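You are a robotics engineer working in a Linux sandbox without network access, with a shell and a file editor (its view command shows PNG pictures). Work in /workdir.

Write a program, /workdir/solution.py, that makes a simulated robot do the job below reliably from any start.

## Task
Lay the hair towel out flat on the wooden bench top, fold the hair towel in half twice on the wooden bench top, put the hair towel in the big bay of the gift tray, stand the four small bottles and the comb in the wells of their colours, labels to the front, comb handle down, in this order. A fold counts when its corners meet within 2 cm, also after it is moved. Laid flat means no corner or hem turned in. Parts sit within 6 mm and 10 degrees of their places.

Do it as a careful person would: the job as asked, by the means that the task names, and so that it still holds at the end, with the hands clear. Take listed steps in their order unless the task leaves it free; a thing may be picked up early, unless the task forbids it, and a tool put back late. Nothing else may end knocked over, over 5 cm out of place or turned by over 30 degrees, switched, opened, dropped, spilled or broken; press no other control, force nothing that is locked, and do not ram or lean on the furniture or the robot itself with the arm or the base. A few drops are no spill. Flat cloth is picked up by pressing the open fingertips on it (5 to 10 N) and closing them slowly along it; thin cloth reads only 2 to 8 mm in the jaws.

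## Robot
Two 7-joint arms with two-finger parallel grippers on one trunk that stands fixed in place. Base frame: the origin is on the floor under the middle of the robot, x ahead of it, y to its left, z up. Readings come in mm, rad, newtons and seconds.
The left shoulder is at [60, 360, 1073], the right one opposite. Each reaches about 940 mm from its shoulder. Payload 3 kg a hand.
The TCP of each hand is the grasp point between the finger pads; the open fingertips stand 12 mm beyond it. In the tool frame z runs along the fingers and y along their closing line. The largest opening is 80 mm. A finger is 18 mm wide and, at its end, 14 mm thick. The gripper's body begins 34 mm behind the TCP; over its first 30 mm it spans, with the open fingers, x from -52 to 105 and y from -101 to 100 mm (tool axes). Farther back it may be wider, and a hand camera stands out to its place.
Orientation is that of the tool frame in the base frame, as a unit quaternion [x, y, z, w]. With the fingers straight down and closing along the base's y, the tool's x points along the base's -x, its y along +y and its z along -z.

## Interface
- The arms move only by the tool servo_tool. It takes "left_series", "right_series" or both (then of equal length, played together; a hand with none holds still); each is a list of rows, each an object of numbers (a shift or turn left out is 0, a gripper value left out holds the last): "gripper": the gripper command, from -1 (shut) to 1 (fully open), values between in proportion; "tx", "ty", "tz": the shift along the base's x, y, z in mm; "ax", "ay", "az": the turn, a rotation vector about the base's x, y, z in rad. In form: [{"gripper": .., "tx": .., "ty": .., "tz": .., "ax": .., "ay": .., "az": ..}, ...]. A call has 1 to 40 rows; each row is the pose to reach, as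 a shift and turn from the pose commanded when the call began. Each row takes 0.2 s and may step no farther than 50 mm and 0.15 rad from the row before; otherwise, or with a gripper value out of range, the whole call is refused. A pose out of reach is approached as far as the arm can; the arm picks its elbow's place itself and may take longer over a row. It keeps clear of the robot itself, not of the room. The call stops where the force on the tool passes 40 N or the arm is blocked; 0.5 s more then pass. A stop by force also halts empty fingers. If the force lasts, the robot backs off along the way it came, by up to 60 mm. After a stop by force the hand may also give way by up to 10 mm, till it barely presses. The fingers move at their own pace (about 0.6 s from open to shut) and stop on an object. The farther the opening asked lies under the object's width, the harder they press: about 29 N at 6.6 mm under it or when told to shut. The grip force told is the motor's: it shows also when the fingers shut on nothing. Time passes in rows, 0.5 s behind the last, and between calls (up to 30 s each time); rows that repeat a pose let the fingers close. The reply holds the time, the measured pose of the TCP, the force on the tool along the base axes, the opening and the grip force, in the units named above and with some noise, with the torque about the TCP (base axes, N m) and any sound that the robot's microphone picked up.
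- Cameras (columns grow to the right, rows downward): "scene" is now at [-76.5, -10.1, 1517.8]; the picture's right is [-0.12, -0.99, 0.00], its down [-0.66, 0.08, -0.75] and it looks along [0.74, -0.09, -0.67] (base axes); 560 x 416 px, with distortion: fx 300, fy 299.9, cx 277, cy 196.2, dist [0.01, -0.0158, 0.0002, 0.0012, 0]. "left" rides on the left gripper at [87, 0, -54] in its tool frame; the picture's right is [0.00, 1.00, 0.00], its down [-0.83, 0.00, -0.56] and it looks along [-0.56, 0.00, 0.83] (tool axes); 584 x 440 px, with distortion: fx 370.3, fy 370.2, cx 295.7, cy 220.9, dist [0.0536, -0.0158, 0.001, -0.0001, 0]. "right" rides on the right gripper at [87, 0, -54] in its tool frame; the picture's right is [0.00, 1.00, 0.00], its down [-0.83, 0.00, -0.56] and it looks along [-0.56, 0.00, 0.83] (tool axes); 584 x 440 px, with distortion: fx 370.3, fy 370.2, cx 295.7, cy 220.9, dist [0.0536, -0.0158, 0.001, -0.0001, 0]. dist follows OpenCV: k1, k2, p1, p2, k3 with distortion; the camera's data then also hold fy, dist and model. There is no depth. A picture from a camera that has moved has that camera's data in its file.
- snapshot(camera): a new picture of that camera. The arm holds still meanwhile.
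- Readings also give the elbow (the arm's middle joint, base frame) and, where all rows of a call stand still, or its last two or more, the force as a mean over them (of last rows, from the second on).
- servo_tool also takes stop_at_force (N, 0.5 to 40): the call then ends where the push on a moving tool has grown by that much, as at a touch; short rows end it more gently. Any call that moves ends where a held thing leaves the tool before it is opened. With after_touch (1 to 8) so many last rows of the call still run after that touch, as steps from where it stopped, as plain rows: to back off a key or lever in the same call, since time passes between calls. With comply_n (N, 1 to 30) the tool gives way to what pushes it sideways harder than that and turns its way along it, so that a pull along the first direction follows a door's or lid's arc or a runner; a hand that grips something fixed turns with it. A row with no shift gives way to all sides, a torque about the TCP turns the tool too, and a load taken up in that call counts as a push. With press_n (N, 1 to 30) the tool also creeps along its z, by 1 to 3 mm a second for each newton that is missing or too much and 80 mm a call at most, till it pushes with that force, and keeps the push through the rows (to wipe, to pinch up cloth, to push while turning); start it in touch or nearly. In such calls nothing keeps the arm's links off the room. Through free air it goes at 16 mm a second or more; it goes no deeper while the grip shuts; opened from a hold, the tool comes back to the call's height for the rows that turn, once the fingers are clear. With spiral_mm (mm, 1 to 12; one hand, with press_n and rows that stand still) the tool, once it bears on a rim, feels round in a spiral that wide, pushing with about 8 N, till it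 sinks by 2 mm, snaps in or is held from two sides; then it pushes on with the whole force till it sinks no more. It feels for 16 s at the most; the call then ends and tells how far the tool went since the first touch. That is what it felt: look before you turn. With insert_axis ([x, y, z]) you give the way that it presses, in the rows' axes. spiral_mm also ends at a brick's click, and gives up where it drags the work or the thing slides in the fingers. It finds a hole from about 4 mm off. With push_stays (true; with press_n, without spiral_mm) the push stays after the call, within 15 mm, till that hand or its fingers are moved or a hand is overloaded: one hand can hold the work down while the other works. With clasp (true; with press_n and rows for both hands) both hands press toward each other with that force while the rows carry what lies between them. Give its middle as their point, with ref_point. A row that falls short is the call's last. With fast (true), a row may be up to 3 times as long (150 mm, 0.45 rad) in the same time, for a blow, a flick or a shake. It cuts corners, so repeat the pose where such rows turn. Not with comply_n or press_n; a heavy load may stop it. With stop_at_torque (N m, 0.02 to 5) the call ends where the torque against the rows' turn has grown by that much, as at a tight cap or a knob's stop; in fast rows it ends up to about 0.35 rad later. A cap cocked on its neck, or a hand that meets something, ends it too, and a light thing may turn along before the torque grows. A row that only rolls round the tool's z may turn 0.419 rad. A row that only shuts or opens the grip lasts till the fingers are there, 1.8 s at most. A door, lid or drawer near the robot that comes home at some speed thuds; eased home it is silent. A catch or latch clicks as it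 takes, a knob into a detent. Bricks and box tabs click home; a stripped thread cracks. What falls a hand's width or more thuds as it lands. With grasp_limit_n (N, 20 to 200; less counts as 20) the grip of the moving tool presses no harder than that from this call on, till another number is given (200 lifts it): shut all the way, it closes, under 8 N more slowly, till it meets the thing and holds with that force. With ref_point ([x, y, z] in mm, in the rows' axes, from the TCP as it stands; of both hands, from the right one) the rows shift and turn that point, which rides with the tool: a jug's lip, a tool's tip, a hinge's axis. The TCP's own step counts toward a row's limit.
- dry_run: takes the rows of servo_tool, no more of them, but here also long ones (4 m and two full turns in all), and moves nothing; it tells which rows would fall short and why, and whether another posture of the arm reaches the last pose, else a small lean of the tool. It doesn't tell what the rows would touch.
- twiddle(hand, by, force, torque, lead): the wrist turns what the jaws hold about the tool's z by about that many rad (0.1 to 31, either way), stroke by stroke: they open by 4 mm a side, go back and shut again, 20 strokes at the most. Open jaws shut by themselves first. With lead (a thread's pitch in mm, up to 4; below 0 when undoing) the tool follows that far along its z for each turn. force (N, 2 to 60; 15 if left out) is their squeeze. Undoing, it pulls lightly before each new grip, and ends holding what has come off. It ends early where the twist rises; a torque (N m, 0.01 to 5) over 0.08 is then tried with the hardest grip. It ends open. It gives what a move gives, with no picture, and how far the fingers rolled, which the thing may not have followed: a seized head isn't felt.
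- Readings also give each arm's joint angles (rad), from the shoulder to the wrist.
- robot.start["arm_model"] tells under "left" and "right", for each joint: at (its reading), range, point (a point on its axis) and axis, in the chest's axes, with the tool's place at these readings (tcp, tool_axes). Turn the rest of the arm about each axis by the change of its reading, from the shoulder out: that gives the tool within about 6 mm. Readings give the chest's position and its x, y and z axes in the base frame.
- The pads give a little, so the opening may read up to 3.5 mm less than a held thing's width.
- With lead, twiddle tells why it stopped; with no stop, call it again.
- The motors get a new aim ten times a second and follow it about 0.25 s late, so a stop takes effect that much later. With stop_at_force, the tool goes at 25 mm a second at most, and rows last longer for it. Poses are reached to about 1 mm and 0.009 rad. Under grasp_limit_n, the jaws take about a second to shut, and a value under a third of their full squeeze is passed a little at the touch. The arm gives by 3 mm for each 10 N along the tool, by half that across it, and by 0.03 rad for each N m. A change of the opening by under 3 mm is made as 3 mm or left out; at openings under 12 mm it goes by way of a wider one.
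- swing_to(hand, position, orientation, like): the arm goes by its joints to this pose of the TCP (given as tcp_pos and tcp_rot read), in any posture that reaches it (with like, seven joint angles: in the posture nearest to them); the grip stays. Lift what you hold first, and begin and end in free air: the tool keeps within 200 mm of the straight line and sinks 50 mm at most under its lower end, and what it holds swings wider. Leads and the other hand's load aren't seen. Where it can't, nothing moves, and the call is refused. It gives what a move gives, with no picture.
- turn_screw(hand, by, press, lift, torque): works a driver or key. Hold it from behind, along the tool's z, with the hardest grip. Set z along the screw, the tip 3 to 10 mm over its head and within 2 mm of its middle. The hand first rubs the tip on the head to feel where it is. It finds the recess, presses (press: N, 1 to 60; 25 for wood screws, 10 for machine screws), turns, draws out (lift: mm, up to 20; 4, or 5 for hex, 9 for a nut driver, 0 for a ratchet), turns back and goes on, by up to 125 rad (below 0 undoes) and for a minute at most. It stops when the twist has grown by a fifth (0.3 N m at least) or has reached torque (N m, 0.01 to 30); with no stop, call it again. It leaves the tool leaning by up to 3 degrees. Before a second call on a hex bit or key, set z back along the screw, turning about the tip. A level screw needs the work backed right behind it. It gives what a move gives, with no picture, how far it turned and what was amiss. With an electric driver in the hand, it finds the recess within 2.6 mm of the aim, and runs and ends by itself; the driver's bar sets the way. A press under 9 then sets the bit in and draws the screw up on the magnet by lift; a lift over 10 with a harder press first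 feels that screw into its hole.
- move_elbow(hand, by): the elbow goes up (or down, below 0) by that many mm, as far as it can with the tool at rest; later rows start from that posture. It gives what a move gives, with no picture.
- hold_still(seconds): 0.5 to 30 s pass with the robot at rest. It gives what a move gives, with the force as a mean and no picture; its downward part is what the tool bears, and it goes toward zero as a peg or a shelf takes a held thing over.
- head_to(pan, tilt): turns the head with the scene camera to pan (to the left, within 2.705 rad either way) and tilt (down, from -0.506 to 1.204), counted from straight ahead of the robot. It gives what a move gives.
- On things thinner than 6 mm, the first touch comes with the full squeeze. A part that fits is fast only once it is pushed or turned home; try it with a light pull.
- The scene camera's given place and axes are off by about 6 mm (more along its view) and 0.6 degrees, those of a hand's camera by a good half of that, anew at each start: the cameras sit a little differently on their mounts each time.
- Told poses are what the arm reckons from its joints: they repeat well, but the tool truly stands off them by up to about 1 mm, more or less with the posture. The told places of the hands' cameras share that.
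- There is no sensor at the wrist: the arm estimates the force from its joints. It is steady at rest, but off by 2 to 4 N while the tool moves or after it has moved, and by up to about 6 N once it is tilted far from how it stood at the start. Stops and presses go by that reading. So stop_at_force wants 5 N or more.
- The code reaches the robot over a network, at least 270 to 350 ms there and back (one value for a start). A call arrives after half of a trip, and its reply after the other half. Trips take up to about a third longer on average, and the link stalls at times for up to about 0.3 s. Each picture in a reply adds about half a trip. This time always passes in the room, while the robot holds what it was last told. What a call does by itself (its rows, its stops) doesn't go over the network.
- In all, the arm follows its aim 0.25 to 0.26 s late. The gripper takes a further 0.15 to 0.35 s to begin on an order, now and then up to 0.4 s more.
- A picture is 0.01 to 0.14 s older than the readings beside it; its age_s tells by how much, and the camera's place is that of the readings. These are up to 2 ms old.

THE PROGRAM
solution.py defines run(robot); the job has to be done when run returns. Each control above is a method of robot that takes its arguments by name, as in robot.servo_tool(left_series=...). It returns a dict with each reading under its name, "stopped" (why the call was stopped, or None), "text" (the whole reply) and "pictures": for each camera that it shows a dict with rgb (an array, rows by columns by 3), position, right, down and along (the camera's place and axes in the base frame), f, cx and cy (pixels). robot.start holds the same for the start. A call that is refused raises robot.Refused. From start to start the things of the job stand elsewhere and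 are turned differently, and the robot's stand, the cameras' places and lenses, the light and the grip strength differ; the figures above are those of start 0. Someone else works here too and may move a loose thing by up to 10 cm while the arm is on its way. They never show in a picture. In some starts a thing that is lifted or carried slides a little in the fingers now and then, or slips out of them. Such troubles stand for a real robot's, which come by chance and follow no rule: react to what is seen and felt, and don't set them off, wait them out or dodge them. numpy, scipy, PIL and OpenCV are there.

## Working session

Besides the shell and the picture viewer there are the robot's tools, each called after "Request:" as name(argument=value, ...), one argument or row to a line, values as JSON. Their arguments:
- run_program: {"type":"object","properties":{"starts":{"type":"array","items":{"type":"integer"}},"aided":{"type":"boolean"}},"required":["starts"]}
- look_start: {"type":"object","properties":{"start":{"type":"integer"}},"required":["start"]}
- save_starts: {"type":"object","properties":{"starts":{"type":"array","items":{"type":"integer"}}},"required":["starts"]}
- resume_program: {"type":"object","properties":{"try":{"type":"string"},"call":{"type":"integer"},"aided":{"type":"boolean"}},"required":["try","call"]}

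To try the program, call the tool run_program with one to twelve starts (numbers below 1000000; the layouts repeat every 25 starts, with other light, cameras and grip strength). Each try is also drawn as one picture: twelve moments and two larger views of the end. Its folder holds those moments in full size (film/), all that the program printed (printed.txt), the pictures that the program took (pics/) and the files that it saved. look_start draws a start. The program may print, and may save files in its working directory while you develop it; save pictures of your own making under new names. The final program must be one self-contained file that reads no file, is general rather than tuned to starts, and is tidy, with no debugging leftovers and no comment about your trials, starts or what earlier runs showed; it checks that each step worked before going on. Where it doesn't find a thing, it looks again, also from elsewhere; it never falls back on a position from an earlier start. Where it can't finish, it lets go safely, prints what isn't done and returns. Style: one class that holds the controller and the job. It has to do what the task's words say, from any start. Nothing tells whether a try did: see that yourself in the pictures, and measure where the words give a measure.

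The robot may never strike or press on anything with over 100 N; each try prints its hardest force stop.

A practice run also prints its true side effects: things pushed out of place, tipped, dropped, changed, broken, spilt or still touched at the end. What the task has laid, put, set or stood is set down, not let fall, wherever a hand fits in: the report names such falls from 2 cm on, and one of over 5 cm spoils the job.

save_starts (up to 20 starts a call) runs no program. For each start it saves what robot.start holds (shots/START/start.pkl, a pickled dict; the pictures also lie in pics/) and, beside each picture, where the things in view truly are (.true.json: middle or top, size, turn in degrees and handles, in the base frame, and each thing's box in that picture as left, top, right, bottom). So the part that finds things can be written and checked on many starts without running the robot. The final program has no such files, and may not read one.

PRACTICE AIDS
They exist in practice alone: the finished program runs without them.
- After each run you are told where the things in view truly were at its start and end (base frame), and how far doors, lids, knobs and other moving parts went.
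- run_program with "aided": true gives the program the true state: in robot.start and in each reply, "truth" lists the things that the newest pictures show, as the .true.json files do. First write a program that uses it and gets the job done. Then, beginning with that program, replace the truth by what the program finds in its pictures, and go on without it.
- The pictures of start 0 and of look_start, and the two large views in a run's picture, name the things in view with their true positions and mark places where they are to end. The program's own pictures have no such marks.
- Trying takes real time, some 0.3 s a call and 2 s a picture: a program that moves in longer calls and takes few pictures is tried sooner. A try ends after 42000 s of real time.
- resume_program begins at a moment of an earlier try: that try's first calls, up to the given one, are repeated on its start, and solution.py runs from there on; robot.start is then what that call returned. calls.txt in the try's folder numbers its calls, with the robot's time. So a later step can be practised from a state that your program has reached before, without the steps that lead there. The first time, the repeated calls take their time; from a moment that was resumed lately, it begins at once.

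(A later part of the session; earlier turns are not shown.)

View /workdir/runs/002_start1/pics/000_scene.png

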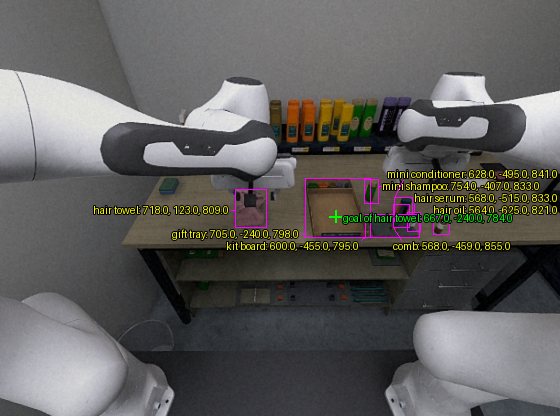

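```bash
cd /workdir; cat > /tmp/tab.py <<'E'
import json,pickle,numpy as np,cv2
ims=[]
for s in range(27):
    th={}
    for c in ['scene','left','right']:
        for t in json.load(open(f'shots/{s}/pics/000_{c}.true.json'))['things']:
            th[t['name']]=t
    d=pickle.load(open(f'shots/{s}/start.pkl','rb'))
    print('==',s,'L',d['left_tcp_pos'],'R',d['right_tcp_pos'],'chest',d['chest position'],'head',d['head pan, tilt'], d['pictures']['scene']['position'], d['pictures']['scene']['rgb'].shape, d['pictures']['scene']['f'], d['pictures']['left']['rgb'].shape, d['pictures']['left']['f'])
    for n,t in th.items():
        print('   ',n,t.get('centre',t.get('top')),t.get('size'),t.get('yaw'),t.get('foot_top_z',''),t.get('top_z',''),t.get('lies_open',''))
    ims.append(cv2.resize(d['pictures']['scene']['rgb'][:,:,::-1],(560,416)))
for k in range(3):
    rows=[np.hstack(ims[k*9+i*3:k*9+i*3+3]) for i in range(3)]
    cv2.imwrite(f'/tmp/m{k}.png',np.vstack(rows))
E
python3 /tmp/tab.py
```

```text
== 0 L [571.0, 35.6, 1053.7] R [230.3, -743.8, 1028.3] chest [-0.1, 0.0, 1073.0] head [-0.115, 0.728] [ -76.5  -10.1 1517.8] (416, 560, 3) 300.0 (440, 584, 3) 370.3
    hair towel [697.0, -17.0, 808.0] None None  867.0 0.21
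    wooden bench top [770.0, -250.0, 780.0] [1480.0, 490.0] -90.0   
    big bay of the gift tray [667.0, -340.0, 784.0] [202.0, 252.0] -90.0   
    mini shampoo [574.0, -681.0, 833.0] [37.0, 23.0, 106.0] 14.0 [780.0, 886.0]  
    mini conditioner [628.0, -595.0, 841.0] [37.0, 23.0, 106.0] -105.0 [788.0, 894.0]  
    hair oil [719.0, -581.0, 821.0] [28.0, 28.0, 83.0] 129.0 [780.0, 863.0]  
    hair serum [568.0, -615.0, 833.0] [20.0, 20.0, 91.0] -90.0 [788.0, 879.0]  
    comb [568.0, -559.0, 855.0] [25.0, 6.0, 135.0] -90.0 [788.0, 923.0]  
== 1 L [406.3, 57.3, 1111.3] R [466.9, -385.9, 1102.2] chest [0.0, 0.1, 1072.9] head [0.005, 0.7] [-7.160e+01  5.000e-01  1.518e+03] (416, 560, 3) 248.3 (440, 584, 3) 370.3
    hair towel [718.0, 123.0, 809.0] None None  875.0 0.2
    wooden bench top [770.0, -150.0, 780.0] [1480.0, 490.0] -90.0   
    big bay of the gift tray [667.0, -240.0, 784.0] [202.0, 252.0] -90.0   
    mini shampoo [754.0, -407.0, 833.0] [37.0, 23.0, 106.0] 34.0 [780.0, 886.0]  
    mini conditioner [628.0, -495.0, 841.0] [37.0, 23.0, 106.0] -105.0 [788.0, 894.0]  
    hair oil [564.0, -625.0, 821.0] [28.0, 28.0, 83.0] 27.0 [780.0, 863.0]  
    hair serum [568.0, -515.0, 833.0] [20.0, 20.0, 91.0] -90.0 [788.0, 879.0]  
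    comb [568.0, -459.0, 855.0] [25.0, 6.0, 135.0] -90.0 [788.0, 923.0]  
    kit board [600.0, -455.0, 795.0] [170.0, 120.0, 30.0] -90.0 [780.0, 810.0]  
    gift tray [705.0, -240.0, 798.0] [210.0, 335.0, 36.0] -90.0 [780.0, 816.0]  
== 2 L [686.9, 104.3, 1082.6] R [405.1, -333.1, 1129.2] chest [-0.0, 0.1, 1073.0] head [0.04, 0.716] [ -75.3    3.6 1519.1] (416, 560, 3) 275.1 (440, 584, 3) 370.3
    hair towel [710.0, 88.0, 809.0] None None  874.0 0.2
    wooden bench top [770.0, -150.0, 780.0] [1480.0, 490.0] -90.0   
    big bay of the gift tray [667.0, -240.0, 784.0] [202.0, 252.0] -90.0   
    mini shampoo [696.0, -483.0, 833.0] [37.0, 23.0, 106.0] 106.0 [780.0, 886.0]  
    mini conditioner [628.0, -495.0, 841.0] [37.0, 23.0, 106.0] -105.0 [788.0, 894.0]  
    hair oil [697.0, -386.0, 821.0] [28.0, 28.0, 83.0] -82.0 [780.0, 863.0]  
    hair serum [568.0, -515.0, 833.0] [20.0, 20.0, 91.0] -90.0 [788.0, 879.0]  
    comb [568.0, -459.0, 855.0] [25.0, 6.0, 135.0] -90.0 [788.0, 923.0]  
    kit board [600.0, -455.0, 795.0] [170.0, 120.0, 30.0] -90.0 [780.0, 810.0]  
    lab beaker [995.0, 225.0, 827.0] [75.0, 71.0, 95.0] 180.0 [780.0, 875.0]  
== 3 L [611.0, 241.1, 1118.3] R [559.2, -273.2, 1069.3] chest [-0.2, -0.1, 1073.0] head [-0.051, 0.728] [ -75.9   -4.4 1517.9] (416, 560, 3) 283.5 (440, 584, 3) 370.3
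    hair towel [704.0, 199.0, 810.0] None None  869.0 0.19
    wooden bench top [770.0, -50.0, 780.0] [1480.0, 490.0] -90.0   
    big bay of the gift tray [667.0, -140.0, 784.0] [202.0, 252.0] -90.0   
    mini shampoo [725.0, -377.0, 833.0] [37.0, 23.0, 106.0] 123.0 [780.0, 886.0]  
    mini conditioner [628.0, -395.0, 841.0] [37.0, 23.0, 106.0] -105.0 [788.0, 894.0]  
    hair oil [562.0, -492.0, 821.0] [28.0, 28.0, 83.0] -17.0 [780.0, 863.0]  
    hair serum [568.0, -415.0, 833.0] [20.0, 20.0, 91.0] -90.0 [788.0, 879.0]  
    comb [568.0, -359.0, 855.0] [25.0, 6.0, 135.0] -90.0 [788.0, 923.0]  
    kit board [600.0, -355.0, 795.0] [170.0, 120.0, 30.0] -90.0 [780.0, 810.0]  
    gift tray [705.0, -140.0, 798.0] [210.0, 335.0, 36.0] -90.0 [780.0, 816.0]  
== 4 L [622.7, 138.3, 1085.7] R [298.8, -705.3, 1037.4] chest [-0.1, 0.1, 1072.9] head [0.035, 0.719] [ -75.5    3.2 1518.8] (416, 560, 3) 305.9 (440, 584, 3) 370.3
    hair towel [684.0, 83.0, 808.0] None None  861.0 0.2
    wooden bench top [770.0, -150.0, 780.0] [1480.0, 490.0] -90.0   
    big bay of the gift tray [667.0, -240.0, 784.0] [202.0, 252.0] -90.0   
    mini shampoo [574.0, -400.0, 841.0] [37.0, 23.0, 106.0] -165.0 [788.0, 894.0]  
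    mini conditioner [623.0, -489.0, 841.0] [37.0, 23.0, 106.0] -103.0 [788.0, 894.0]  
    hair oil [757.0, -491.0, 821.0] [28.0, 28.0, 83.0] 128.0 [780.0, 863.0]  
    hair serum [564.0, -511.0, 833.0] [20.0, 20.0, 91.0] -88.0 [788.0, 879.0]  
    comb [562.0, -454.0, 855.0] [25.0, 6.0, 135.0] -88.0 [788.0, 923.0]  
== 5 L [333.9, 31.9, 1117.2] R [528.2, -349.9, 1153.0] chest [-0.2, 0.1, 1072.8] head [-0.014, 0.714] [-7.5100e+01 -1.2000e+00  1.5191e+03] (416, 560, 3) 288.6 (440, 584, 3) 370.3
    hair towel [743.0, 124.0, 808.0] None None  865.0 0.2
    wooden bench top [770.0, -150.0, 780.0] [1480.0, 490.0] -90.0   
    big bay of the gift tray [667.0, -240.0, 784.0] [202.0, 252.0] -90.0   
    mini shampoo [661.0, -626.0, 833.0] [37.0, 23.0, 106.0] -119.0 [780.0, 886.0]  
    mini conditioner [628.0, -495.0, 841.0] [37.0, 23.0, 106.0] -105.0 [788.0, 894.0]  
    hair oil [742.0, -487.0, 821.0] [28.0, 28.0, 83.0] 82.0 [780.0, 863.0]  
    hair serum [568.0, -515.0, 833.0] [20.0, 20.0, 91.0] -90.0 [788.0, 879.0]  
    comb [568.0, -459.0, 855.0] [25.0, 6.0, 135.0] -90.0 [788.0, 923.0]  
    kit board [600.0, -455.0, 795.0] [170.0, 120.0, 30.0] -90.0 [780.0, 810.0]  
    gift tray [705.0, -240.0, 798.0] [210.0, 335.0, 36.0] -90.0 [780.0, 816.0]  
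== 6 L [334.0, 30.4, 1143.3] R [585.0, -351.5, 1085.1] chest [-0.2, -0.1, 1072.9] head [0.035, 0.731] [ -76.1    3.2 1517.5] (416, 560, 3) 244.8 (440, 584, 3) 370.3
    hair towel [662.0, 118.0, 810.0] None None  870.0 0.2
    wooden bench top [770.0, -150.0, 780.0] [1480.0, 490.0] -90.0   
    big bay of the gift tray [667.0, -240.0, 784.0] [202.0, 252.0] -90.0   
    mini shampoo [692.0, -577.0, 833.0] [37.0, 23.0, 106.0] 156.0 [780.0, 886.0]  
    mini conditioner [628.0, -495.0, 841.0] [37.0, 23.0, 106.0] -105.0 [788.0, 894.0]  
    hair oil [636.0, -614.0, 821.0] [28.0, 28.0, 83.0] 7.0 [780.0, 863.0]  
    hair serum [568.0, -515.0, 833.0] [20.0, 20.0, 91.0] -90.0 [788.0, 879.0]  
    comb [568.0, -459.0, 855.0] [25.0, 6.0, 135.0] -90.0 [788.0, 923.0]  
    kit board [600.0, -455.0, 795.0] [170.0, 120.0, 30.0] -90.0 [780.0, 810.0]  
    gift tray [705.0, -240.0, 798.0] [210.0, 335.0, 36.0] -90.0 [780.0, 816.0]  
== 7 L [406.5, 59.4, 1092.3] R [438.6, -415.7, 1094.0] chest [0.0, -0.2, 1072.9] head [-0.014, 0.735] [-7.6200e+01 -1.3000e+00  1.5172e+03] (416, 560, 3) 263.2 (440, 584, 3) 370.3
    hair towel [720.0, 80.0, 810.0] None None  869.0 0.19
    wooden bench top [770.0, -150.0, 780.0] [1480.0, 490.0] -90.0   
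    big bay of the gift tray [667.0, -240.0, 784.0] [202.0, 252.0] -90.0   
    mini shampoo [641.0, -613.0, 798.0] [37.0, 23.0, 106.0] 2.0 [779.0, 818.0]  
    mini conditioner [624.0, -493.0, 841.0] [37.0, 23.0, 106.0] -105.0 [788.0, 894.0]  
    hair oil [734.0, -442.0, 821.0] [28.0, 28.0, 83.0] -175.0 [780.0, 863.0]  
    hair serum [564.0, -512.0, 833.0] [20.0, 20.0, 91.0] -90.0 [788.0, 879.0]  
    comb [564.0, -456.0, 855.0] [25.0, 6.0, 135.0] -90.0 [788.0, 923.0]  
    kit board [596.0, -452.0, 795.0] [170.0, 120.0, 30.0] -90.0 [780.0, 810.0]  
== 8 L [406.5, 52.9, 1067.5] R [456.5, -467.2, 1038.8] chest [0.1, -0.1, 1073.0] head [0.003, 0.695] [-7.4400e+01  3.0000e-01  1.5208e+03] (416, 560, 3) 290.0 (440, 584, 3) 370.3
    hair towel [724.0, 82.0, 808.0] None None  860.0 0.2
    wooden bench top [770.0, -150.0, 780.0] [1480.0, 490.0] -90.0   
    big bay of the gift tray [667.0, -240.0, 784.0] [202.0, 252.0] -90.0   
    mini shampoo [715.0, -447.0, 833.0] [37.0, 23.0, 106.0] 54.0 [780.0, 886.0]  
    mini conditioner [628.0, -495.0, 841.0] [37.0, 23.0, 106.0] -105.0 [788.0, 894.0]  
    hair oil [589.0, -618.0, 821.0] [28.0, 28.0, 83.0] 5.0 [780.0, 863.0]  
    hair serum [568.0, -515.0, 833.0] [20.0, 20.0, 91.0] -90.0 [788.0, 879.0]  
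    comb [568.0, -459.0, 855.0] [25.0, 6.0, 135.0] -90.0 [788.0, 923.0]  
    kit board [600.0, -455.0, 795.0] [170.0, 120.0, 30.0] -90.0 [780.0, 810.0]  
    gift tray [705.0, -240.0, 798.0] [210.0, 335.0, 36.0] -90.0 [780.0, 816.0]  
== 9 L [524.8, -42.4, 1045.0] R [510.2, -472.1, 1101.4] chest [0.2, 0.0, 1072.9] head [-0.03, 0.724] [ -75.6   -2.7 1518.2] (416, 560, 3) 268.9 (440, 584, 3) 370.3
    hair towel [693.0, 22.0, 809.0] None None  874.0 0.19
    wooden bench top [770.0, -200.0, 780.0] [1480.0, 490.0] -90.0   
    big bay of the gift tray [667.0, -290.0, 784.0] [202.0, 252.0] -90.0   
    mini shampoo [757.0, -608.0, 833.0] [37.0, 23.0, 106.0] -112.0 [780.0, 886.0]  
    mini conditioner [628.0, -545.0, 841.0] [37.0, 23.0, 106.0] -105.0 [788.0, 894.0]  
    hair oil [697.0, -524.0, 821.0] [28.0, 28.0, 83.0] 74.0 [780.0, 863.0]  
    hair serum [568.0, -565.0, 833.0] [20.0, 20.0, 91.0] -90.0 [788.0, 879.0]  
    comb [568.0, -509.0, 855.0] [25.0, 6.0, 135.0] -90.0 [788.0, 923.0]  
    kit board [600.0, -505.0, 795.0] [170.0, 120.0, 30.0] -90.0 [780.0, 810.0]  
    gift tray [705.0, -290.0, 798.0] [210.0, 335.0, 36.0] -90.0 [780.0, 816.0]  
== 10 L [599.0, 127.9, 1139.8] R [505.7, -368.2, 1103.2] chest [-0.1, -0.2, 1073.0] head [0.019, 0.737] [ -74.9    1.7 1516. ] (416, 560, 3) 248.7 (440, 584, 3) 370.3
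    hair towel [636.0, 122.0, 810.0] None None  870.0 0.21
    wooden bench top [770.0, -150.0, 780.0] [1480.0, 490.0] -90.0   
    big bay of the gift tray [667.0, -240.0, 784.0] [202.0, 252.0] -90.0   
    mini shampoo [642.0, -385.0, 841.0] [37.0, 23.0, 106.0] -7.0 [788.0, 894.0]  
    mini conditioner [628.0, -495.0, 841.0] [37.0, 23.0, 106.0] -105.0 [788.0, 894.0]  
    hair oil [744.0, -498.0, 821.0] [28.0, 28.0, 83.0] -136.0 [780.0, 863.0]  
    hair serum [568.0, -515.0, 833.0] [20.0, 20.0, 91.0] -90.0 [788.0, 879.0]  
    comb [568.0, -459.0, 855.0] [25.0, 6.0, 135.0] -90.0 [788.0, 923.0]  
    kit board [600.0, -455.0, 795.0] [170.0, 120.0, 30.0] -90.0 [780.0, 810.0]  
    gift tray [705.0, -240.0, 798.0] [210.0, 335.0, 36.0] -90.0 [780.0, 816.0]  
== 11 L [517.2, 8.3, 1147.9] R [484.7, -477.6, 1138.7] chest [0.2, 0.2, 1073.0] head [-0.127, 0.737] [ -77.   -11.1 1517.1] (416, 560, 3) 293.2 (440, 584, 3) 370.3
    hair towel [707.0, 35.0, 810.0] None None  865.0 0.19
    wooden bench top [770.0, -250.0, 780.0] [1480.0, 490.0] -90.0   
    big bay of the gift tray [667.0, -340.0, 784.0] [202.0, 252.0] -90.0   
    mini shampoo [538.0, -685.0, 833.0] [37.0, 23.0, 106.0] 69.0 [780.0, 886.0]  
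    mini conditioner [628.0, -595.0, 841.0] [37.0, 23.0, 106.0] -105.0 [788.0, 894.0]  
    hair oil [749.0, -615.0, 821.0] [28.0, 28.0, 83.0] 132.0 [780.0, 863.0]  
    hair serum [568.0, -615.0, 833.0] [20.0, 20.0, 91.0] -90.0 [788.0, 879.0]  
    comb [568.0, -559.0, 855.0] [25.0, 6.0, 135.0] -90.0 [788.0, 923.0]  
    kit board [600.0, -555.0, 795.0] [170.0, 120.0, 30.0] -90.0 [780.0, 810.0]  
    gift tray [705.0, -340.0, 798.0] [210.0, 335.0, 36.0] -90.0 [780.0, 816.0]  
== 12 L [526.8, 152.1, 1087.8] R [520.4, -238.5, 1151.3] chest [0.1, -0.0, 1073.0] head [0.003, 0.719] [-7.5400e+01  4.0000e-01  1.5186e+03] (416, 560, 3) 266.2 (440, 584, 3) 370.3
    hair towel [694.0, 206.0, 809.0] None None  868.0 0.19
    wooden bench top [770.0, -50.0, 780.0] [1480.0, 490.0] -90.0   
    big bay of the gift tray [667.0, -140.0, 784.0] [202.0, 252.0] -90.0   
    mini shampoo [721.0, -360.0, 833.0] [37.0, 23.0, 106.0] -141.0 [780.0, 886.0]  
    mini conditioner [628.0, -395.0, 841.0] [37.0, 23.0, 106.0] -105.0 [788.0, 894.0]  
    hair oil [616.0, -285.0, 829.0] [28.0, 28.0, 83.0] 165.0 [788.0, 871.0]  
    hair serum [568.0, -415.0, 833.0] [20.0, 20.0, 91.0] -90.0 [788.0, 879.0]  
    comb [568.0, -359.0, 855.0] [25.0, 6.0, 135.0] -90.0 [788.0, 923.0]  
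    kit board [600.0, -355.0, 795.0] [170.0, 120.0, 30.0] -90.0 [780.0, 810.0]  
    gift tray [705.0, -140.0, 798.0] [210.0, 335.0, 36.0] -90.0 [780.0, 816.0]  
== 13 L [408.3, 42.2, 1075.0] R [423.6, -317.7, 1089.5] chest [-0.1, 0.1, 1073.0] head [0.014, 0.728] [-7.5800e+01  1.3000e+00  1.5179e+03] (416, 560, 3) 246.8 (440, 584, 3) 370.3
    hair towel [658.0, 52.0, 803.0] None None  848.0 0.24
    wooden bench top [770.0, -150.0, 780.0] [1480.0, 490.0] -90.0   
    big bay of the gift tray [667.0, -240.0, 784.0] [202.0, 252.0] -90.0   
    mini shampoo [763.0, -448.0, 833.0] [37.0, 23.0, 106.0] -107.0 [780.0, 886.0]  
    mini conditioner [628.0, -495.0, 841.0] [37.0, 23.0, 106.0] -105.0 [788.0, 894.0]  
    hair oil [604.0, -593.0, 821.0] [28.0, 28.0, 83.0] -2.0 [780.0, 863.0]  
    hair serum [568.0, -515.0, 833.0] [20.0, 20.0, 91.0] -90.0 [788.0, 879.0]  
    comb [568.0, -459.0, 855.0] [25.0, 6.0, 135.0] -90.0 [788.0, 923.0]  
    kit board [600.0, -455.0, 795.0] [170.0, 120.0, 30.0] -90.0 [780.0, 810.0]  
    gift tray [705.0, -240.0, 798.0] [210.0, 335.0, 36.0] -90.0 [780.0, 816.0]  
== 14 L [575.0, 22.9, 1112.8] R [254.8, -731.9, 1056.9] chest [-0.1, 0.1, 1073.0] head [-0.119, 0.747] [ -77.3  -10.2 1516.2] (416, 560, 3) 294.6 (440, 584, 3) 370.3
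    hair towel [720.0, 21.0, 810.0] None None  878.0 0.19
    wooden bench top [770.0, -250.0, 780.0] [1480.0, 490.0] -90.0   
    big bay of the gift tray [667.0, -340.0, 784.0] [202.0, 252.0] -90.0   
    mini shampoo [583.0, -699.0, 833.0] [37.0, 23.0, 106.0] 94.0 [780.0, 886.0]  
    mini conditioner [628.0, -595.0, 841.0] [37.0, 23.0, 106.0] -105.0 [788.0, 894.0]  
    hair oil [658.0, -494.0, 829.0] [28.0, 28.0, 83.0] -117.0 [788.0, 871.0]  
    hair serum [568.0, -615.0, 833.0] [20.0, 20.0, 91.0] -90.0 [788.0, 879.0]  
    comb [568.0, -559.0, 855.0] [25.0, 6.0, 135.0] -90.0 [788.0, 923.0]  
== 15 L [409.1, 32.1, 1095.9] R [494.8, -431.4, 1087.1] chest [0.2, -0.0, 1072.9] head [-0.01, 0.738] [-7.630e+01 -8.000e-01  1.517e+03] (416, 560, 3) 296.7 (440, 584, 3) 370.3
    hair towel [699.0, 66.0, 808.0] None None  870.0 0.2
    wooden bench top [770.0, -150.0, 780.0] [1480.0, 490.0] -90.0   
    big bay of the gift tray [667.0, -240.0, 784.0] [202.0, 252.0] -90.0   
    mini shampoo [621.0, -594.0, 833.0] [37.0, 23.0, 106.0] -147.0 [780.0, 886.0]  
    mini conditioner [628.0, -495.0, 841.0] [37.0, 23.0, 106.0] -105.0 [788.0, 894.0]  
    hair oil [722.0, -413.0, 821.0] [28.0, 28.0, 83.0] 44.0 [780.0, 863.0]  
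    hair serum [568.0, -515.0, 833.0] [20.0, 20.0, 91.0] -90.0 [788.0, 879.0]  
    comb [568.0, -459.0, 855.0] [25.0, 6.0, 135.0] -90.0 [788.0, 923.0]  
    kit board [600.0, -455.0, 795.0] [170.0, 120.0, 30.0] -90.0 [780.0, 810.0]  
    gift tray [705.0, -240.0, 798.0] [210.0, 335.0, 36.0] -90.0 [780.0, 816.0]  
== 16 L [407.5, 53.5, 1079.8] R [249.0, -735.0, 1077.6] chest [0.0, 0.0, 1072.9] head [-0.11, 0.74] [ -76.9   -9.6 1516.8] (416, 560, 3) 291.8 (440, 584, 3) 370.3
    hair towel [608.0, 13.0, 807.0] None None  868.0 0.21
    wooden bench top [770.0, -250.0, 780.0] [1480.0, 490.0] -90.0   
    big bay of the gift tray [667.0, -340.0, 784.0] [202.0, 252.0] -90.0   
    mini shampoo [530.0, -692.0, 833.0] [37.0, 23.0, 106.0] -96.0 [780.0, 886.0]  
    mini conditioner [628.0, -595.0, 841.0] [37.0, 23.0, 106.0] -105.0 [788.0, 894.0]  
    hair oil [706.0, -656.0, 821.0] [28.0, 28.0, 83.0] 38.0 [780.0, 863.0]  
    hair serum [568.0, -615.0, 833.0] [20.0, 20.0, 91.0] -90.0 [788.0, 879.0]  
    comb [568.0, -559.0, 855.0] [25.0, 6.0, 135.0] -90.0 [788.0, 923.0]  
== 17 L [498.7, 134.0, 1044.3] R [494.3, -361.0, 1069.0] chest [-0.1, 0.1, 1073.2] head [-0.021, 0.719] [ -75.4   -1.8 1518.7] (416, 560, 3) 313.3 (440, 584, 3) 370.3
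    hair towel [742.0, 141.0, 809.0] None None  876.0 0.19
    wooden bench top [770.0, -150.0, 780.0] [1480.0, 490.0] -90.0   
    big bay of the gift tray [667.0, -240.0, 784.0] [202.0, 252.0] -90.0   
    mini shampoo [731.0, -458.0, 833.0] [37.0, 23.0, 106.0] -55.0 [780.0, 886.0]  
    mini conditioner [628.0, -495.0, 841.0] [37.0, 23.0, 106.0] -105.0 [788.0, 894.0]  
    hair oil [652.0, -669.0, 821.0] [28.0, 28.0, 83.0] 50.0 [780.0, 863.0]  
    hair serum [568.0, -515.0, 833.0] [20.0, 20.0, 91.0] -90.0 [788.0, 879.0]  
    comb [568.0, -459.0, 855.0] [25.0, 6.0, 135.0] -90.0 [788.0, 923.0]  
    kit board [600.0, -455.0, 795.0] [170.0, 120.0, 30.0] -90.0 [780.0, 810.0]  
    gift tray [705.0, -240.0, 798.0] [210.0, 335.0, 36.0] -90.0 [780.0, 816.0]  
== 18 L [485.3, -7.1, 1073.2] R [250.7, -733.7, 1046.7] chest [0.1, -0.0, 1073.0] head [-0.021, 0.744] [ -76.5   -1.8 1516.5] (416, 560, 3) 275.1 (440, 584, 3) 370.3
    hair towel [622.0, 26.0, 808.0] None None  866.0 0.22
    wooden bench top [770.0, -200.0, 780.0] [1480.0, 490.0] -90.0   
    big bay of the gift tray [667.0, -290.0, 784.0] [202.0, 252.0] -90.0   
    mini shampoo [606.0, -461.0, 841.0] [37.0, 23.0, 106.0] 112.0 [788.0, 894.0]  
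    mini conditioner [628.0, -545.0, 841.0] [37.0, 23.0, 106.0] -105.0 [788.0, 894.0]  
    hair oil [735.0, -446.0, 821.0] [28.0, 28.0, 83.0] -96.0 [780.0, 863.0]  
    hair serum [568.0, -565.0, 833.0] [20.0, 20.0, 91.0] -90.0 [788.0, 879.0]  
    comb [568.0, -509.0, 855.0] [25.0, 6.0, 135.0] -90.0 [788.0, 923.0]  
== 19 L [516.5, 178.1, 1086.9] R [332.0, -679.6, 1049.3] chest [-0.1, 0.0, 1073.1] head [0.094, 0.747] [ -77.1    8.3 1516.1] (416, 560, 3) 243.2 (440, 584, 3) 370.3
    hair towel [672.0, 196.0, 809.0] None None  869.0 0.19
    wooden bench top [770.0, -100.0, 780.0] [1480.0, 490.0] -90.0   
    big bay of the gift tray [667.0, -190.0, 784.0] [202.0, 252.0] -90.0   
    mini shampoo [731.0, -465.0, 833.0] [37.0, 23.0, 106.0] -166.0 [780.0, 886.0]  
    mini conditioner [625.0, -438.0, 841.0] [37.0, 23.0, 106.0] -103.0 [788.0, 894.0]  
    hair oil [743.0, -385.0, 821.0] [28.0, 28.0, 83.0] -7.0 [780.0, 863.0]  
    hair serum [565.0, -460.0, 833.0] [20.0, 20.0, 91.0] -88.0 [788.0, 879.0]  
    comb [564.0, -403.0, 855.0] [25.0, 6.0, 135.0] -88.0 [788.0, 923.0]  
== 20 L [408.7, 39.0, 1085.4] R [516.3, -330.8, 1032.5] chest [-0.0, -0.1, 1073.1] head [0.01, 0.721] [-7.5500e+01  1.0000e+00  1.5185e+03] (416, 560, 3) 262.9 (440, 584, 3) 370.3
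    hair towel [653.0, 89.0, 809.0] None None  874.0 0.21
    wooden bench top [770.0, -150.0, 780.0] [1480.0, 490.0] -90.0   
    big bay of the gift tray [667.0, -240.0, 784.0] [202.0, 252.0] -90.0   
    mini shampoo [646.0, -390.0, 841.0] [37.0, 23.0, 106.0] -140.0 [788.0, 894.0]  
    mini conditioner [628.0, -495.0, 841.0] [37.0, 23.0, 106.0] -105.0 [788.0, 894.0]  
    hair oil [587.0, -391.0, 829.0] [28.0, 28.0, 83.0] 60.0 [788.0, 871.0]  
    hair serum [568.0, -515.0, 833.0] [20.0, 20.0, 91.0] -90.0 [788.0, 879.0]  
    comb [568.0, -459.0, 855.0] [25.0, 6.0, 135.0] -90.0 [788.0, 923.0]  
    kit board [600.0, -455.0, 795.0] [170.0, 120.0, 30.0] -90.0 [780.0, 810.0]  
    gift tray [705.0, -240.0, 798.0] [210.0, 335.0, 36.0] -90.0 [780.0, 816.0]  
== 21 L [479.4, 74.2, 1048.9] R [563.4, -339.7, 1055.5] chest [-0.1, -0.0, 1073.0] head [-0.026, 0.719] [ -75.4   -2.2 1518.7] (416, 560, 3) 258.2 (440, 584, 3) 370.3
    hair towel [658.0, 131.0, 809.0] None None  871.0 0.19
    wooden bench top [770.0, -150.0, 780.0] [1480.0, 490.0] -90.0   
    big bay of the gift tray [667.0, -240.0, 784.0] [202.0, 252.0] -90.0   
    mini shampoo [739.0, -452.0, 833.0] [37.0, 23.0, 106.0] 20.0 [780.0, 886.0]  
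    mini conditioner [622.0, -493.0, 841.0] [37.0, 23.0, 106.0] -107.0 [788.0, 894.0]  
    hair oil [593.0, -609.0, 821.0] [28.0, 28.0, 83.0] -153.0 [780.0, 863.0]  
    hair serum [561.0, -511.0, 833.0] [20.0, 20.0, 91.0] -92.0 [788.0, 879.0]  
    comb [563.0, -454.0, 855.0] [25.0, 6.0, 135.0] -92.0 [788.0, 923.0]  
    kit board [595.0, -452.0, 795.0] [170.0, 120.0, 30.0] -92.0 [780.0, 810.0]  
    gift tray [705.0, -240.0, 798.0] [210.0, 335.0, 36.0] -90.0 [780.0, 816.0]  
== 22 L [485.3, -4.9, 1111.2] R [255.0, -731.7, 1047.6] chest [-0.1, -0.1, 1073.2] head [-0.08, 0.579] [ -70.4   -7.6 1531.6] (416, 560, 3) 286.4 (440, 584, 3) 370.3
    hair towel [653.0, 25.0, 808.0] None None  865.0 0.21
    wooden bench top [770.0, -250.0, 780.0] [1480.0, 490.0] -90.0   
    big bay of the gift tray [667.0, -340.0, 784.0] [202.0, 252.0] -90.0   
    mini shampoo [747.0, -607.0, 833.0] [37.0, 23.0, 106.0] -76.0 [780.0, 886.0]  
    mini conditioner [628.0, -595.0, 841.0] [37.0, 23.0, 106.0] -105.0 [788.0, 894.0]  
    hair oil [651.0, -688.0, 794.0] [28.0, 28.0, 83.0] 180.0 [778.0, 810.0]  
    hair serum [568.0, -615.0, 833.0] [20.0, 20.0, 91.0] -90.0 [788.0, 879.0]  
    comb [568.0, -559.0, 855.0] [25.0, 6.0, 135.0] -90.0 [788.0, 923.0]  
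== 23 L [407.9, 45.3, 1073.1] R [541.4, -417.2, 1099.2] chest [0.1, -0.1, 1073.2] head [0.031, 0.717] [ -75.4    2.8 1518.8] (416, 560, 3) 248.8 (440, 584, 3) 370.3
    hair towel [725.0, 84.0, 808.0] None None  856.0 0.2
    wooden bench top [770.0, -150.0, 780.0] [1480.0, 490.0] -90.0   
    big bay of the gift tray [667.0, -240.0, 784.0] [202.0, 252.0] -90.0   
    mini shampoo [742.0, -423.0, 833.0] [37.0, 23.0, 106.0] 19.0 [780.0, 886.0]  
    mini conditioner [622.0, -491.0, 841.0] [37.0, 23.0, 106.0] -105.0 [788.0, 894.0]  
    hair oil [760.0, -583.0, 821.0] [28.0, 28.0, 83.0] -172.0 [780.0, 863.0]  
    hair serum [562.0, -512.0, 833.0] [20.0, 20.0, 91.0] -90.0 [788.0, 879.0]  
    comb [562.0, -455.0, 855.0] [25.0, 6.0, 135.0] -90.0 [788.0, 923.0]  
    kit board [594.0, -451.0, 795.0] [170.0, 120.0, 30.0] -90.0 [780.0, 810.0]  
    gift tray [705.0, -240.0, 798.0] [210.0, 335.0, 36.0] -90.0 [780.0, 816.0]  
== 24 L [566.4, 158.1, 1108.0] R [307.5, -699.0, 1088.9] chest [-0.2, -0.0, 1073.1] head [0.038, 0.745] [ -76.7    3.4 1516.4] (416, 560, 3) 265.1 (440, 584, 3) 370.3
    hair towel [665.0, 109.0, 808.0] None None  868.0 0.21
    wooden bench top [770.0, -150.0, 780.0] [1480.0, 490.0] -90.0   
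    big bay of the gift tray [667.0, -240.0, 784.0] [202.0, 252.0] -90.0   
    mini shampoo [707.0, -552.0, 833.0] [37.0, 23.0, 106.0] 12.0 [780.0, 886.0]  
    mini conditioner [628.0, -495.0, 841.0] [37.0, 23.0, 106.0] -105.0 [788.0, 894.0]  
    hair oil [728.0, -403.0, 821.0] [28.0, 28.0, 83.0] -63.0 [780.0, 863.0]  
    hair serum [568.0, -515.0, 833.0] [20.0, 20.0, 91.0] -90.0 [788.0, 879.0]  
    comb [568.0, -459.0, 855.0] [25.0, 6.0, 135.0] -90.0 [788.0, 923.0]  
== 25 L [538.2, 14.2, 1025.9] R [230.8, -743.6, 1026.0] chest [-0.1, 0.4, 1073.0] head [-0.133, 0.747] [ -77.4  -11.6 1516.2] (416, 560, 3) 252.4 (440, 584, 3) 370.3
    hair towel [697.0, -17.0, 808.0] None None  867.0 0.21
    wooden bench top [770.0, -250.0, 780.0] [1480.0, 490.0] -90.0   
    big bay of the gift tray [667.0, -340.0, 784.0] [202.0, 252.0] -90.0   
    mini shampoo [574.0, -681.0, 833.0] [37.0, 23.0, 106.0] 14.0 [780.0, 886.0]  
    mini conditioner [628.0, -595.0, 841.0] [37.0, 23.0, 106.0] -105.0 [788.0, 894.0]  
    hair oil [719.0, -581.0, 821.0] [28.0, 28.0, 83.0] 129.0 [780.0, 863.0]  
    hair serum [568.0, -615.0, 833.0] [20.0, 20.0, 91.0] -90.0 [788.0, 879.0]  
    comb [568.0, -559.0, 855.0] [25.0, 6.0, 135.0] -90.0 [788.0, 923.0]  
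== 26 L [541.8, 137.7, 1131.3] R [506.0, -415.8, 1060.0] chest [0.0, 0.0, 1072.8] head [-0.002, 0.721] [-7.5500e+01 -1.0000e-01  1.5185e+03] (416, 560, 3) 251.9 (440, 584, 3) 370.3
    hair towel [718.0, 123.0, 809.0] None None  875.0 0.2
    wooden bench top [770.0, -150.0, 780.0] [1480.0, 490.0] -90.0   
    big bay of the gift tray [667.0, -240.0, 784.0] [202.0, 252.0] -90.0   
    mini shampoo [754.0, -407.0, 833.0] [37.0, 23.0, 106.0] 34.0 [780.0, 886.0]  
    mini conditioner [628.0, -495.0, 841.0] [37.0, 23.0, 106.0] -105.0 [788.0, 894.0]  
    hair oil [564.0, -625.0, 821.0] [28.0, 28.0, 83.0] 27.0 [780.0, 863.0]  
    hair serum [568.0, -515.0, 833.0] [20.0, 20.0, 91.0] -90.0 [788.0, 879.0]  
    comb [568.0, -459.0, 855.0] [25.0, 6.0, 135.0] -90.0 [788.0, 923.0]  
    kit board [600.0, -455.0, 795.0] [170.0, 120.0, 30.0] -90.0 [780.0, 810.0]  
    gift tray [705.0, -240.0, 798.0] [210.0, 335.0, 36.0] -90.0 [780.0, 816.0]  
```

View /tmp/m0.png

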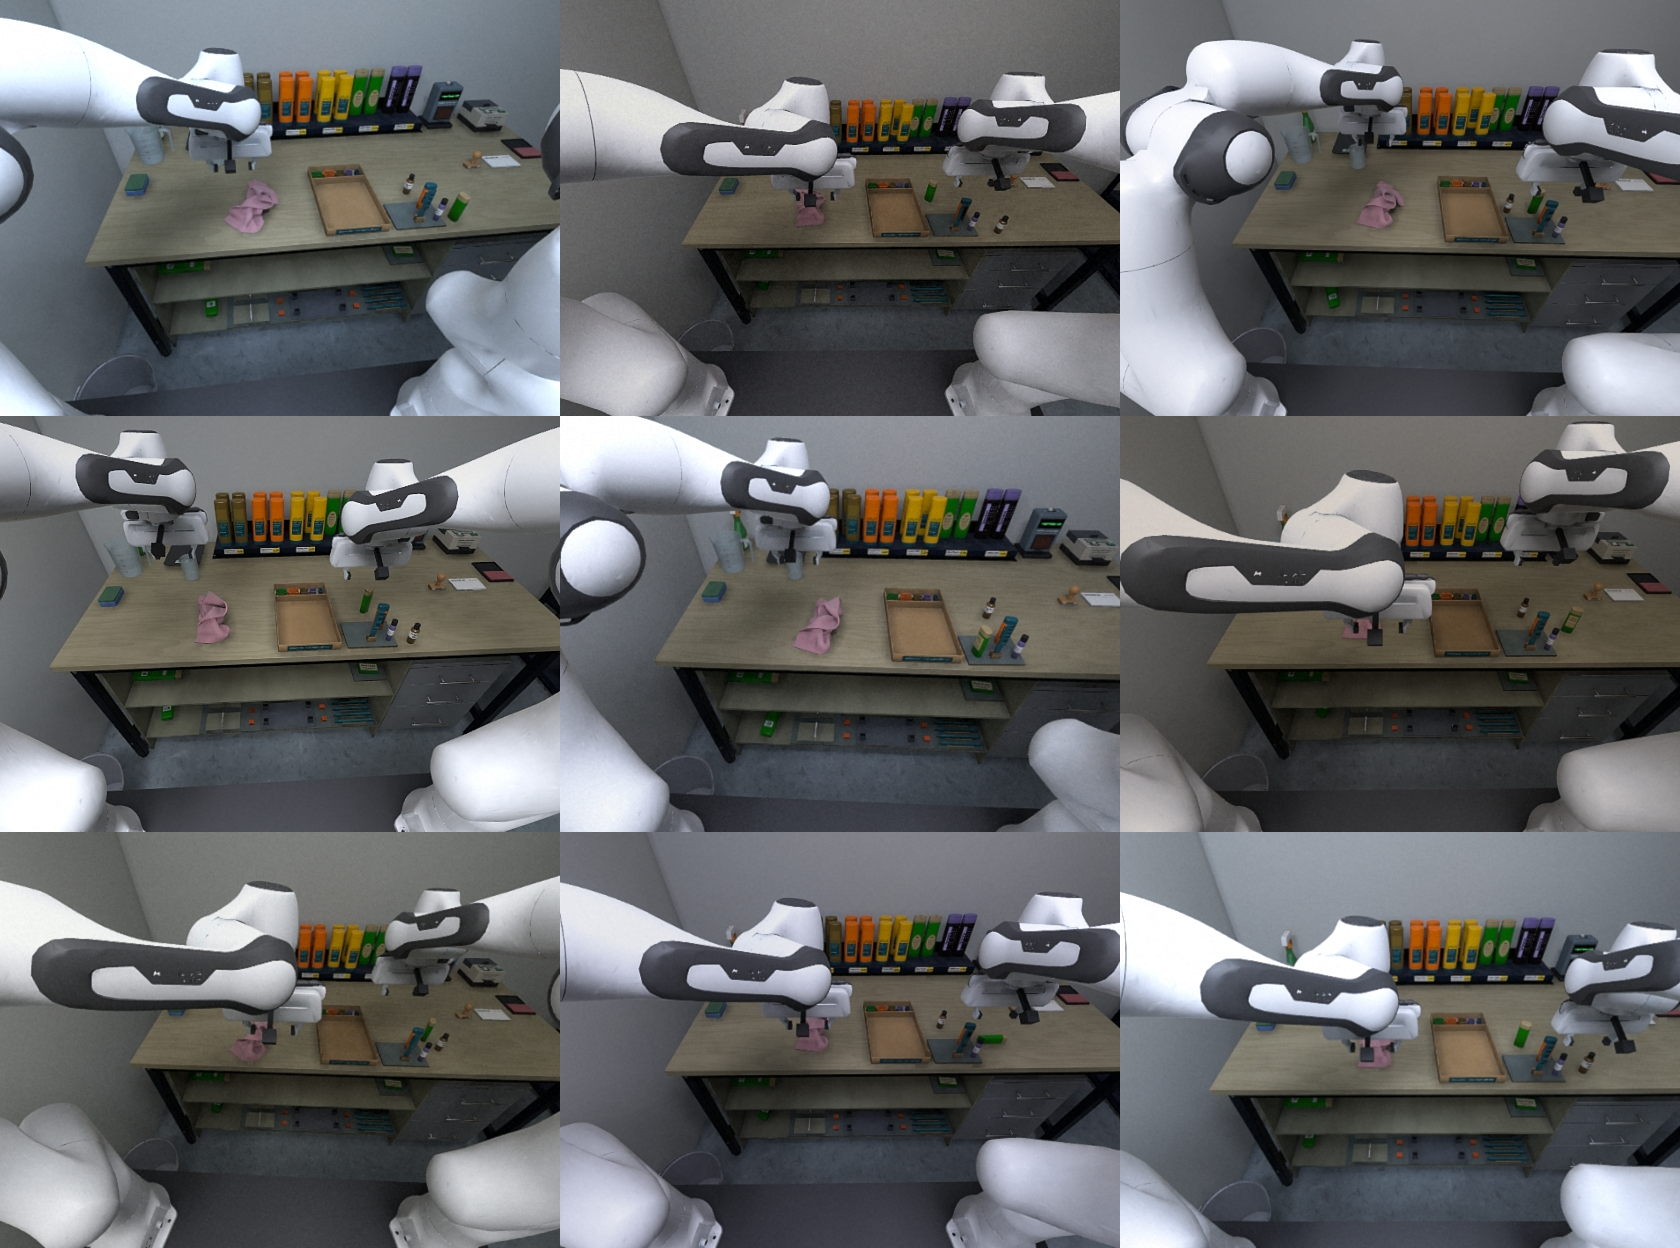

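```bash
mkdir -p /workdir/dev; cd /workdir; cat > dev/base0.py <<'E'
import numpy as np, time
from scipy.spatial.transform import Rotation as Rot
DOWN = np.array([[-1.,0,0],[0,1,0],[0,0,-1]])
def rz(a): return Rot.from_rotvec([0,0,np.radians(a)]).as_matrix()
def ry(a): return Rot.from_rotvec([0,np.radians(a),0]).as_matrix()
def rx(a): return Rot.from_rotvec([np.radians(a),0,0]).as_matrix()
class B:
    def __init__(s, robot):
        s.r=robot; s.last=robot.start
    def pose(s,h):
        return np.array(s.last[h+'_tcp_pos'],float), Rot.from_quat(s.last[h+'_tcp_rot']).as_matrix()
    def move(s, step=45, turn=0.14, grip=None, hold=0, **kw):
        tg={h:kw.pop(h) for h in ('left','right') if h in kw}
        d={}
        n=1
        for h,(p,R) in tg.items():
            p0,R0=s.pose(h)
            p=p0 if p is None else np.array(p,float); R=R0 if R is None else R
            d[h]=(p-p0,Rot.from_matrix(R@R0.T).as_rotvec())
            n=max(n,int(np.ceil(np.linalg.norm(d[h][0])/step)),int(np.ceil(np.linalg.norm(d[h][1])/turn)))
        args={}
        for h,(t,a) in d.items():
            rows=[]
            for i in list(range(1,n+1))+[n]*hold:
                f=i/n
                row=dict(zip(['tx','ty','tz','ax','ay','az'],map(float,np.r_[t*f,a*f])))
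                if grip is not None: row['gripper']=grip
                rows.append(row)
            args[h+'_series']=rows
        t0=time.time()
        s.last=s.r.servo_tool(**args,**kw)
        print('move',{h:np.round(s.pose(h)[0],1).tolist() for h in tg},s.last['stopped'],'t',s.last['t'],'pics',list(s.last.get('pictures',{})), 'wall %.1f'%(time.time()-t0))
        return s.last
    def look(s,h,at,dist,yaw=0,pitch=34):
        R=rz(yaw)@ry(pitch)@DOWN
        al=R@np.array([-0.56,0,0.83]); cam=np.array(at)-al*dist
        return cam-R@np.array([87,0,-54.]),R
E
cat dev/base0.py > solution.py; cat >> solution.py <<'E'
def run(robot):
    b=B(robot)
    T={t['name']:t for t in robot.start['truth']}
    print(robot.start['truth'])
    y0=T['wooden bench top']['top'][1]
    b.move(left=([450,450,1100],DOWN),right=([450,y0-100,1100],DOWN))
    print(b.last['text'])
    robot.snapshot(camera='scene')
    for at,dist,yaw,pitch in [([830,y0-90,800],250,0,0),([830,y0-90,800],230,0,-15),([700,y0-90,800],450,0,20),([600,y0-320,800],330,0,34),([600,y0-340,830],280,0,0),([600,y0-340,830],280,60,0),([600,y0-340,830],280,-60,0),([700,y0-340,830],330,0,0)]:
        p,R=b.look('right',at,dist,yaw,pitch)
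        b.move(right=(p,R))
        r=robot.snapshot(camera='right')
    print(r['text'])
    print(r['truth'])
E
```

```text
(no output)
```

Request:
run_program(
  starts=[1],
  aided=true,
)

```text
start 1: the program ran to its end; ended at 27 s after 18 calls; force stops 0; side effects: none; picture: runs/004_start1/film.png
truly, at the start (base frame, mm): hair towel middle [718.0, 123.0, 809.0], its own corners [[807.0, 200.0, 783.0], [705.0, 99.0, 784.0], [594.0, 165.0, 783.0], [751.0, 54.0, 784.0]], 20% lying open; wooden bench top top [770.0, -150.0, 780.0], turned -90.0 degrees; big bay of the gift tray top [667.0, -240.0, 784.0], turned -90.0 degrees; mini shampoo middle [754.0, -407.0, 833.0], turned 34.0 degrees; mini conditioner middle [628.0, -495.0, 841.0], turned -105.0 degrees; hair oil middle [564.0, -625.0, 821.0], turned 27.0 degrees; hair serum middle [568.0, -515.0, 833.0], turned -90.0 degrees; comb middle [568.0, -459.0, 855.0], turned -90.0 degrees; kit board middle [600.0, -455.0, 795.0], turned -90.0 degrees; gift tray middle [705.0, -240.0, 798.0], turned -90.0 degrees
truly, at the end (base frame, mm): hair towel middle [718.0, 123.0, 809.0], its own corners [[807.0, 200.0, 783.0], [705.0, 99.0, 784.0], [594.0, 165.0, 783.0], [751.0, 54.0, 784.0]], 20% lying open; wooden bench top top [770.0, -150.0, 780.0], turned -90.0 degrees; big bay of the gift tray top [667.0, -240.0, 784.0], turned -90.0 degrees; mini shampoo middle [754.0, -407.0, 833.0], turned 34.0 degrees; mini conditioner middle [628.0, -495.0, 841.0], turned -105.0 degrees; hair oil middle [564.0, -625.0, 821.0], turned 27.0 degrees; hair serum middle [568.0, -515.0, 833.0], turned -90.0 degrees; comb middle [568.0, -459.0, 855.0], turned -90.0 degrees; kit board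 middle [600.0, -455.0, 795.0], turned -90.0 degrees; gift tray middle [705.0, -240.0, 798.0], turned -90.0 degrees
truly, parts that move: flip lid turns from 0 (shut) to 165 (open) degrees: 0 at the start, 0 to 0 on the way, 0 at the end; flip lid turns from 0 (shut) to 165 (open) degrees: 0 at the start, 0 to 0 on the way, 0 at the end
2, 0.7]
right_torque: [-0.04, 0.11, 0.09]
right_width: 79.9
right_grip_force: 0.0
right_joint angles: [0.058, -0.469, 0.195, 2.461, 0.098, 1.145, 0.194]
right_elbow: [-12.0, -348.2, 1391.1]
left joints allow a turn about the tool's z of: [4.363, -2.269]
right joints allow a turn about the tool's z of: [2.793, -4.887]
chest position: [0.0, 0.1, 1072.9]
chest axes: [[1.0, 0.0, 0.0], [0.0, 1.0, 0.0], [0.0, 0.0, 1.0]]
head pan, tilt: [0.005, 0.7]
move {'right': [777.1, -240.1, 953.7]} None t 6.4 pics [] wall 1.9
move {'right': [754.4, -239.8, 921.3]} None t 8.2 pics [] wall 1.0
move {'right': [653.1, -240.0, 1156.9]} None t 10.8 pics [] wall 1.4
move {'right': [643.2, -470.1, 1036.8]} None t 13.4 pics [] wall 1.3
move {'right': [529.1, -490.5, 1008.5]} None t 15.8 pics [] wall 1.2
move {'right': [566.3, -550.4, 1008.7]} None t 18.8 pics [] wall 1.7
move {'right': [564.3, -429.0, 1007.3]} None t 23.4 pics [] wall 2.5
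move {'right': [602.3, -490.1, 1051.0]} None t 26.4 pics [] wall 1.5
taken
[{'name': 'hair towel', 'centre': [718.0, 123.0, 809.0], 'corners': [[622.0, 58.0, 783.0], [800.0, 85.0, 784.0], [827.0, 197.0, 802.0], [594.0, 165.0, 783.0]], 'top_z': 875.0, 'own_corners': [[807.0, 200.0, 783.0], [705.0, 99.0, 784.0], [594.0, 165.0, 783.0], [751.0, 54.0, 784.0]], 'lies_open': 0.2}, {'name': 'wooden bench top', 'top': [770.0, -150.0, 780.0], 'size': [1480.0, 490.0], 'yaw': -90.0}, {'name': 'big bay of the gift tray', 'top': [667.0, -240.0, 784.0], 'size': [202.0, 252.0], 'yaw': -90.0}, {'name': 'mini shampoo', 'centre': [754.0, -407.0, 833.0], 'size': [37.0, 23.0, 106.0], 'yaw': 34.0, 'tilt': 0, 'foot_top_z': [780.0, 886.0]}, {'name': 'mini conditioner', 'centre': [628.0, -495.0, 841.0], 'size': [37.0, 23.0, 106.0], 'yaw': -105.0, 'tilt': 0, 'foot_top_z': [788.0, 894.0]}, {'name': 'hair oil', 'centre': [564.0, -625.0, 821.0], 'size': [28.0, 28.0, 83.0], 'yaw': 27.0, 'tilt': 0, 'foot_top_z': [780.0, 863.0]}, {'name': 'hair serum', 'centre': [568.0, -515.0, 833.0], 'size': [20.0, 20.0, 91.0], 'yaw': -90.0, 'tilt': 0, 'foot_top_z': [788.0, 879.0]}, {'name': 'comb', 'centre': [568.0, -459.0, 855.0], 'size': [25.0, 6.0, 135.0], 'yaw': -90.0, 'tilt': 0, 'foot_top_z': [788.0, 923.0]}, {'name': 'kit board', 'centre': [600.0, -455.0, 795.0], 'size': [170.0, 120.0, 30.0], 'yaw': -90.0, 'tilt': 0, 'foot_top_z': [780.0, 810.0]}, {'name': 'gift tray', 'centre': [705.0, -240.0, 798.0], 'size': [210.0, 335.0, 36.0], 'yaw': -90.0, 'tilt': 0, 'foot_top_z': [780.0, 816.0]}]
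```

```bash
cd /workdir; ls runs/004_start1 runs/004_start1/*/; cat runs/004_start1/calls.txt | cut -c1-200; cat > dev/mont.py <<'E'
import sys,cv2,numpy as np
def mont(files,out,cols=3,scale=1.0):
    ims=[]
    for f in files:
        im=cv2.imread(f) if isinstance(f,str) else f
        if scale!=1: im=cv2.resize(im,None,fx=scale,fy=scale,interpolation=cv2.INTER_CUBIC if scale>1 else cv2.INTER_AREA)
        if isinstance(f,str): cv2.putText(im,'/'.join(f.split('/')[-3:]),(4,14),0,0.45,(0,255,255),1)
        ims.append(im)
    H=max(i.shape[0] for i in ims); W=max(i.shape[1] for i in ims)
    rows=(len(ims)+cols-1)//cols
    M=np.zeros((H*rows,W*cols,3),np.uint8)
    for k,im in enumerate(ims): M[k//cols*H:k//cols*H+im.shape[0],k%cols*W:k%cols*W+im.shape[1]]=im
    cv2.imwrite(out,M)
if __name__=='__main__':
    mont(sys.argv[4:],sys.argv[1],int(sys.argv[2]),float(sys.argv[3]))
E
python3 dev/mont.py /tmp/a.png 3 1 $(ls runs/004_start1/pics/*.png | tail -9)
```

```text
runs/004_start1:
calls.txt
film
film.png
pics
printed.txt
solution.py

runs/004_start1/film/:
00_0s.png
01_0s.png
02_4s.png
03_4s.png
04_11s.png
05_11s.png
06_16s.png
07_16s.png
08_23s.png
09_23s.png
10_27s.png
11_27s.png

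runs/004_start1/pics/:
000_left.json
000_left.png
000_right.json
000_right.png
000_scene.json
000_scene.png
002_scene.json
002_scene.png
004_right.json
004_right.png
006_right.json
006_right.png
009_right.json
009_right.png
011_right.json
011_right.png
013_right.json
013_right.png
016_right.json
016_right.png
019_right.json
019_right.png
021_right.json
021_right.png
1 3.3 s servo_tool
2 3.6 s snapshot
3 6.4 s servo_tool
4 6.8 s snapshot
5 8.2 s servo_tool
6 8.6 s snapshot
7 10.8 s servo_tool
8 11.2 s snapshot
9 13.4 s servo_tool
10 13.8 s snapshot
11 15.8 s servo_tool
12 16.1 s snapshot
13 18.8 s servo_tool
14 19.2 s snapshot
15 23.4 s servo_tool
16 23.8 s snapshot
17 26.4 s servo_tool
18 26.8 s snapshot
```

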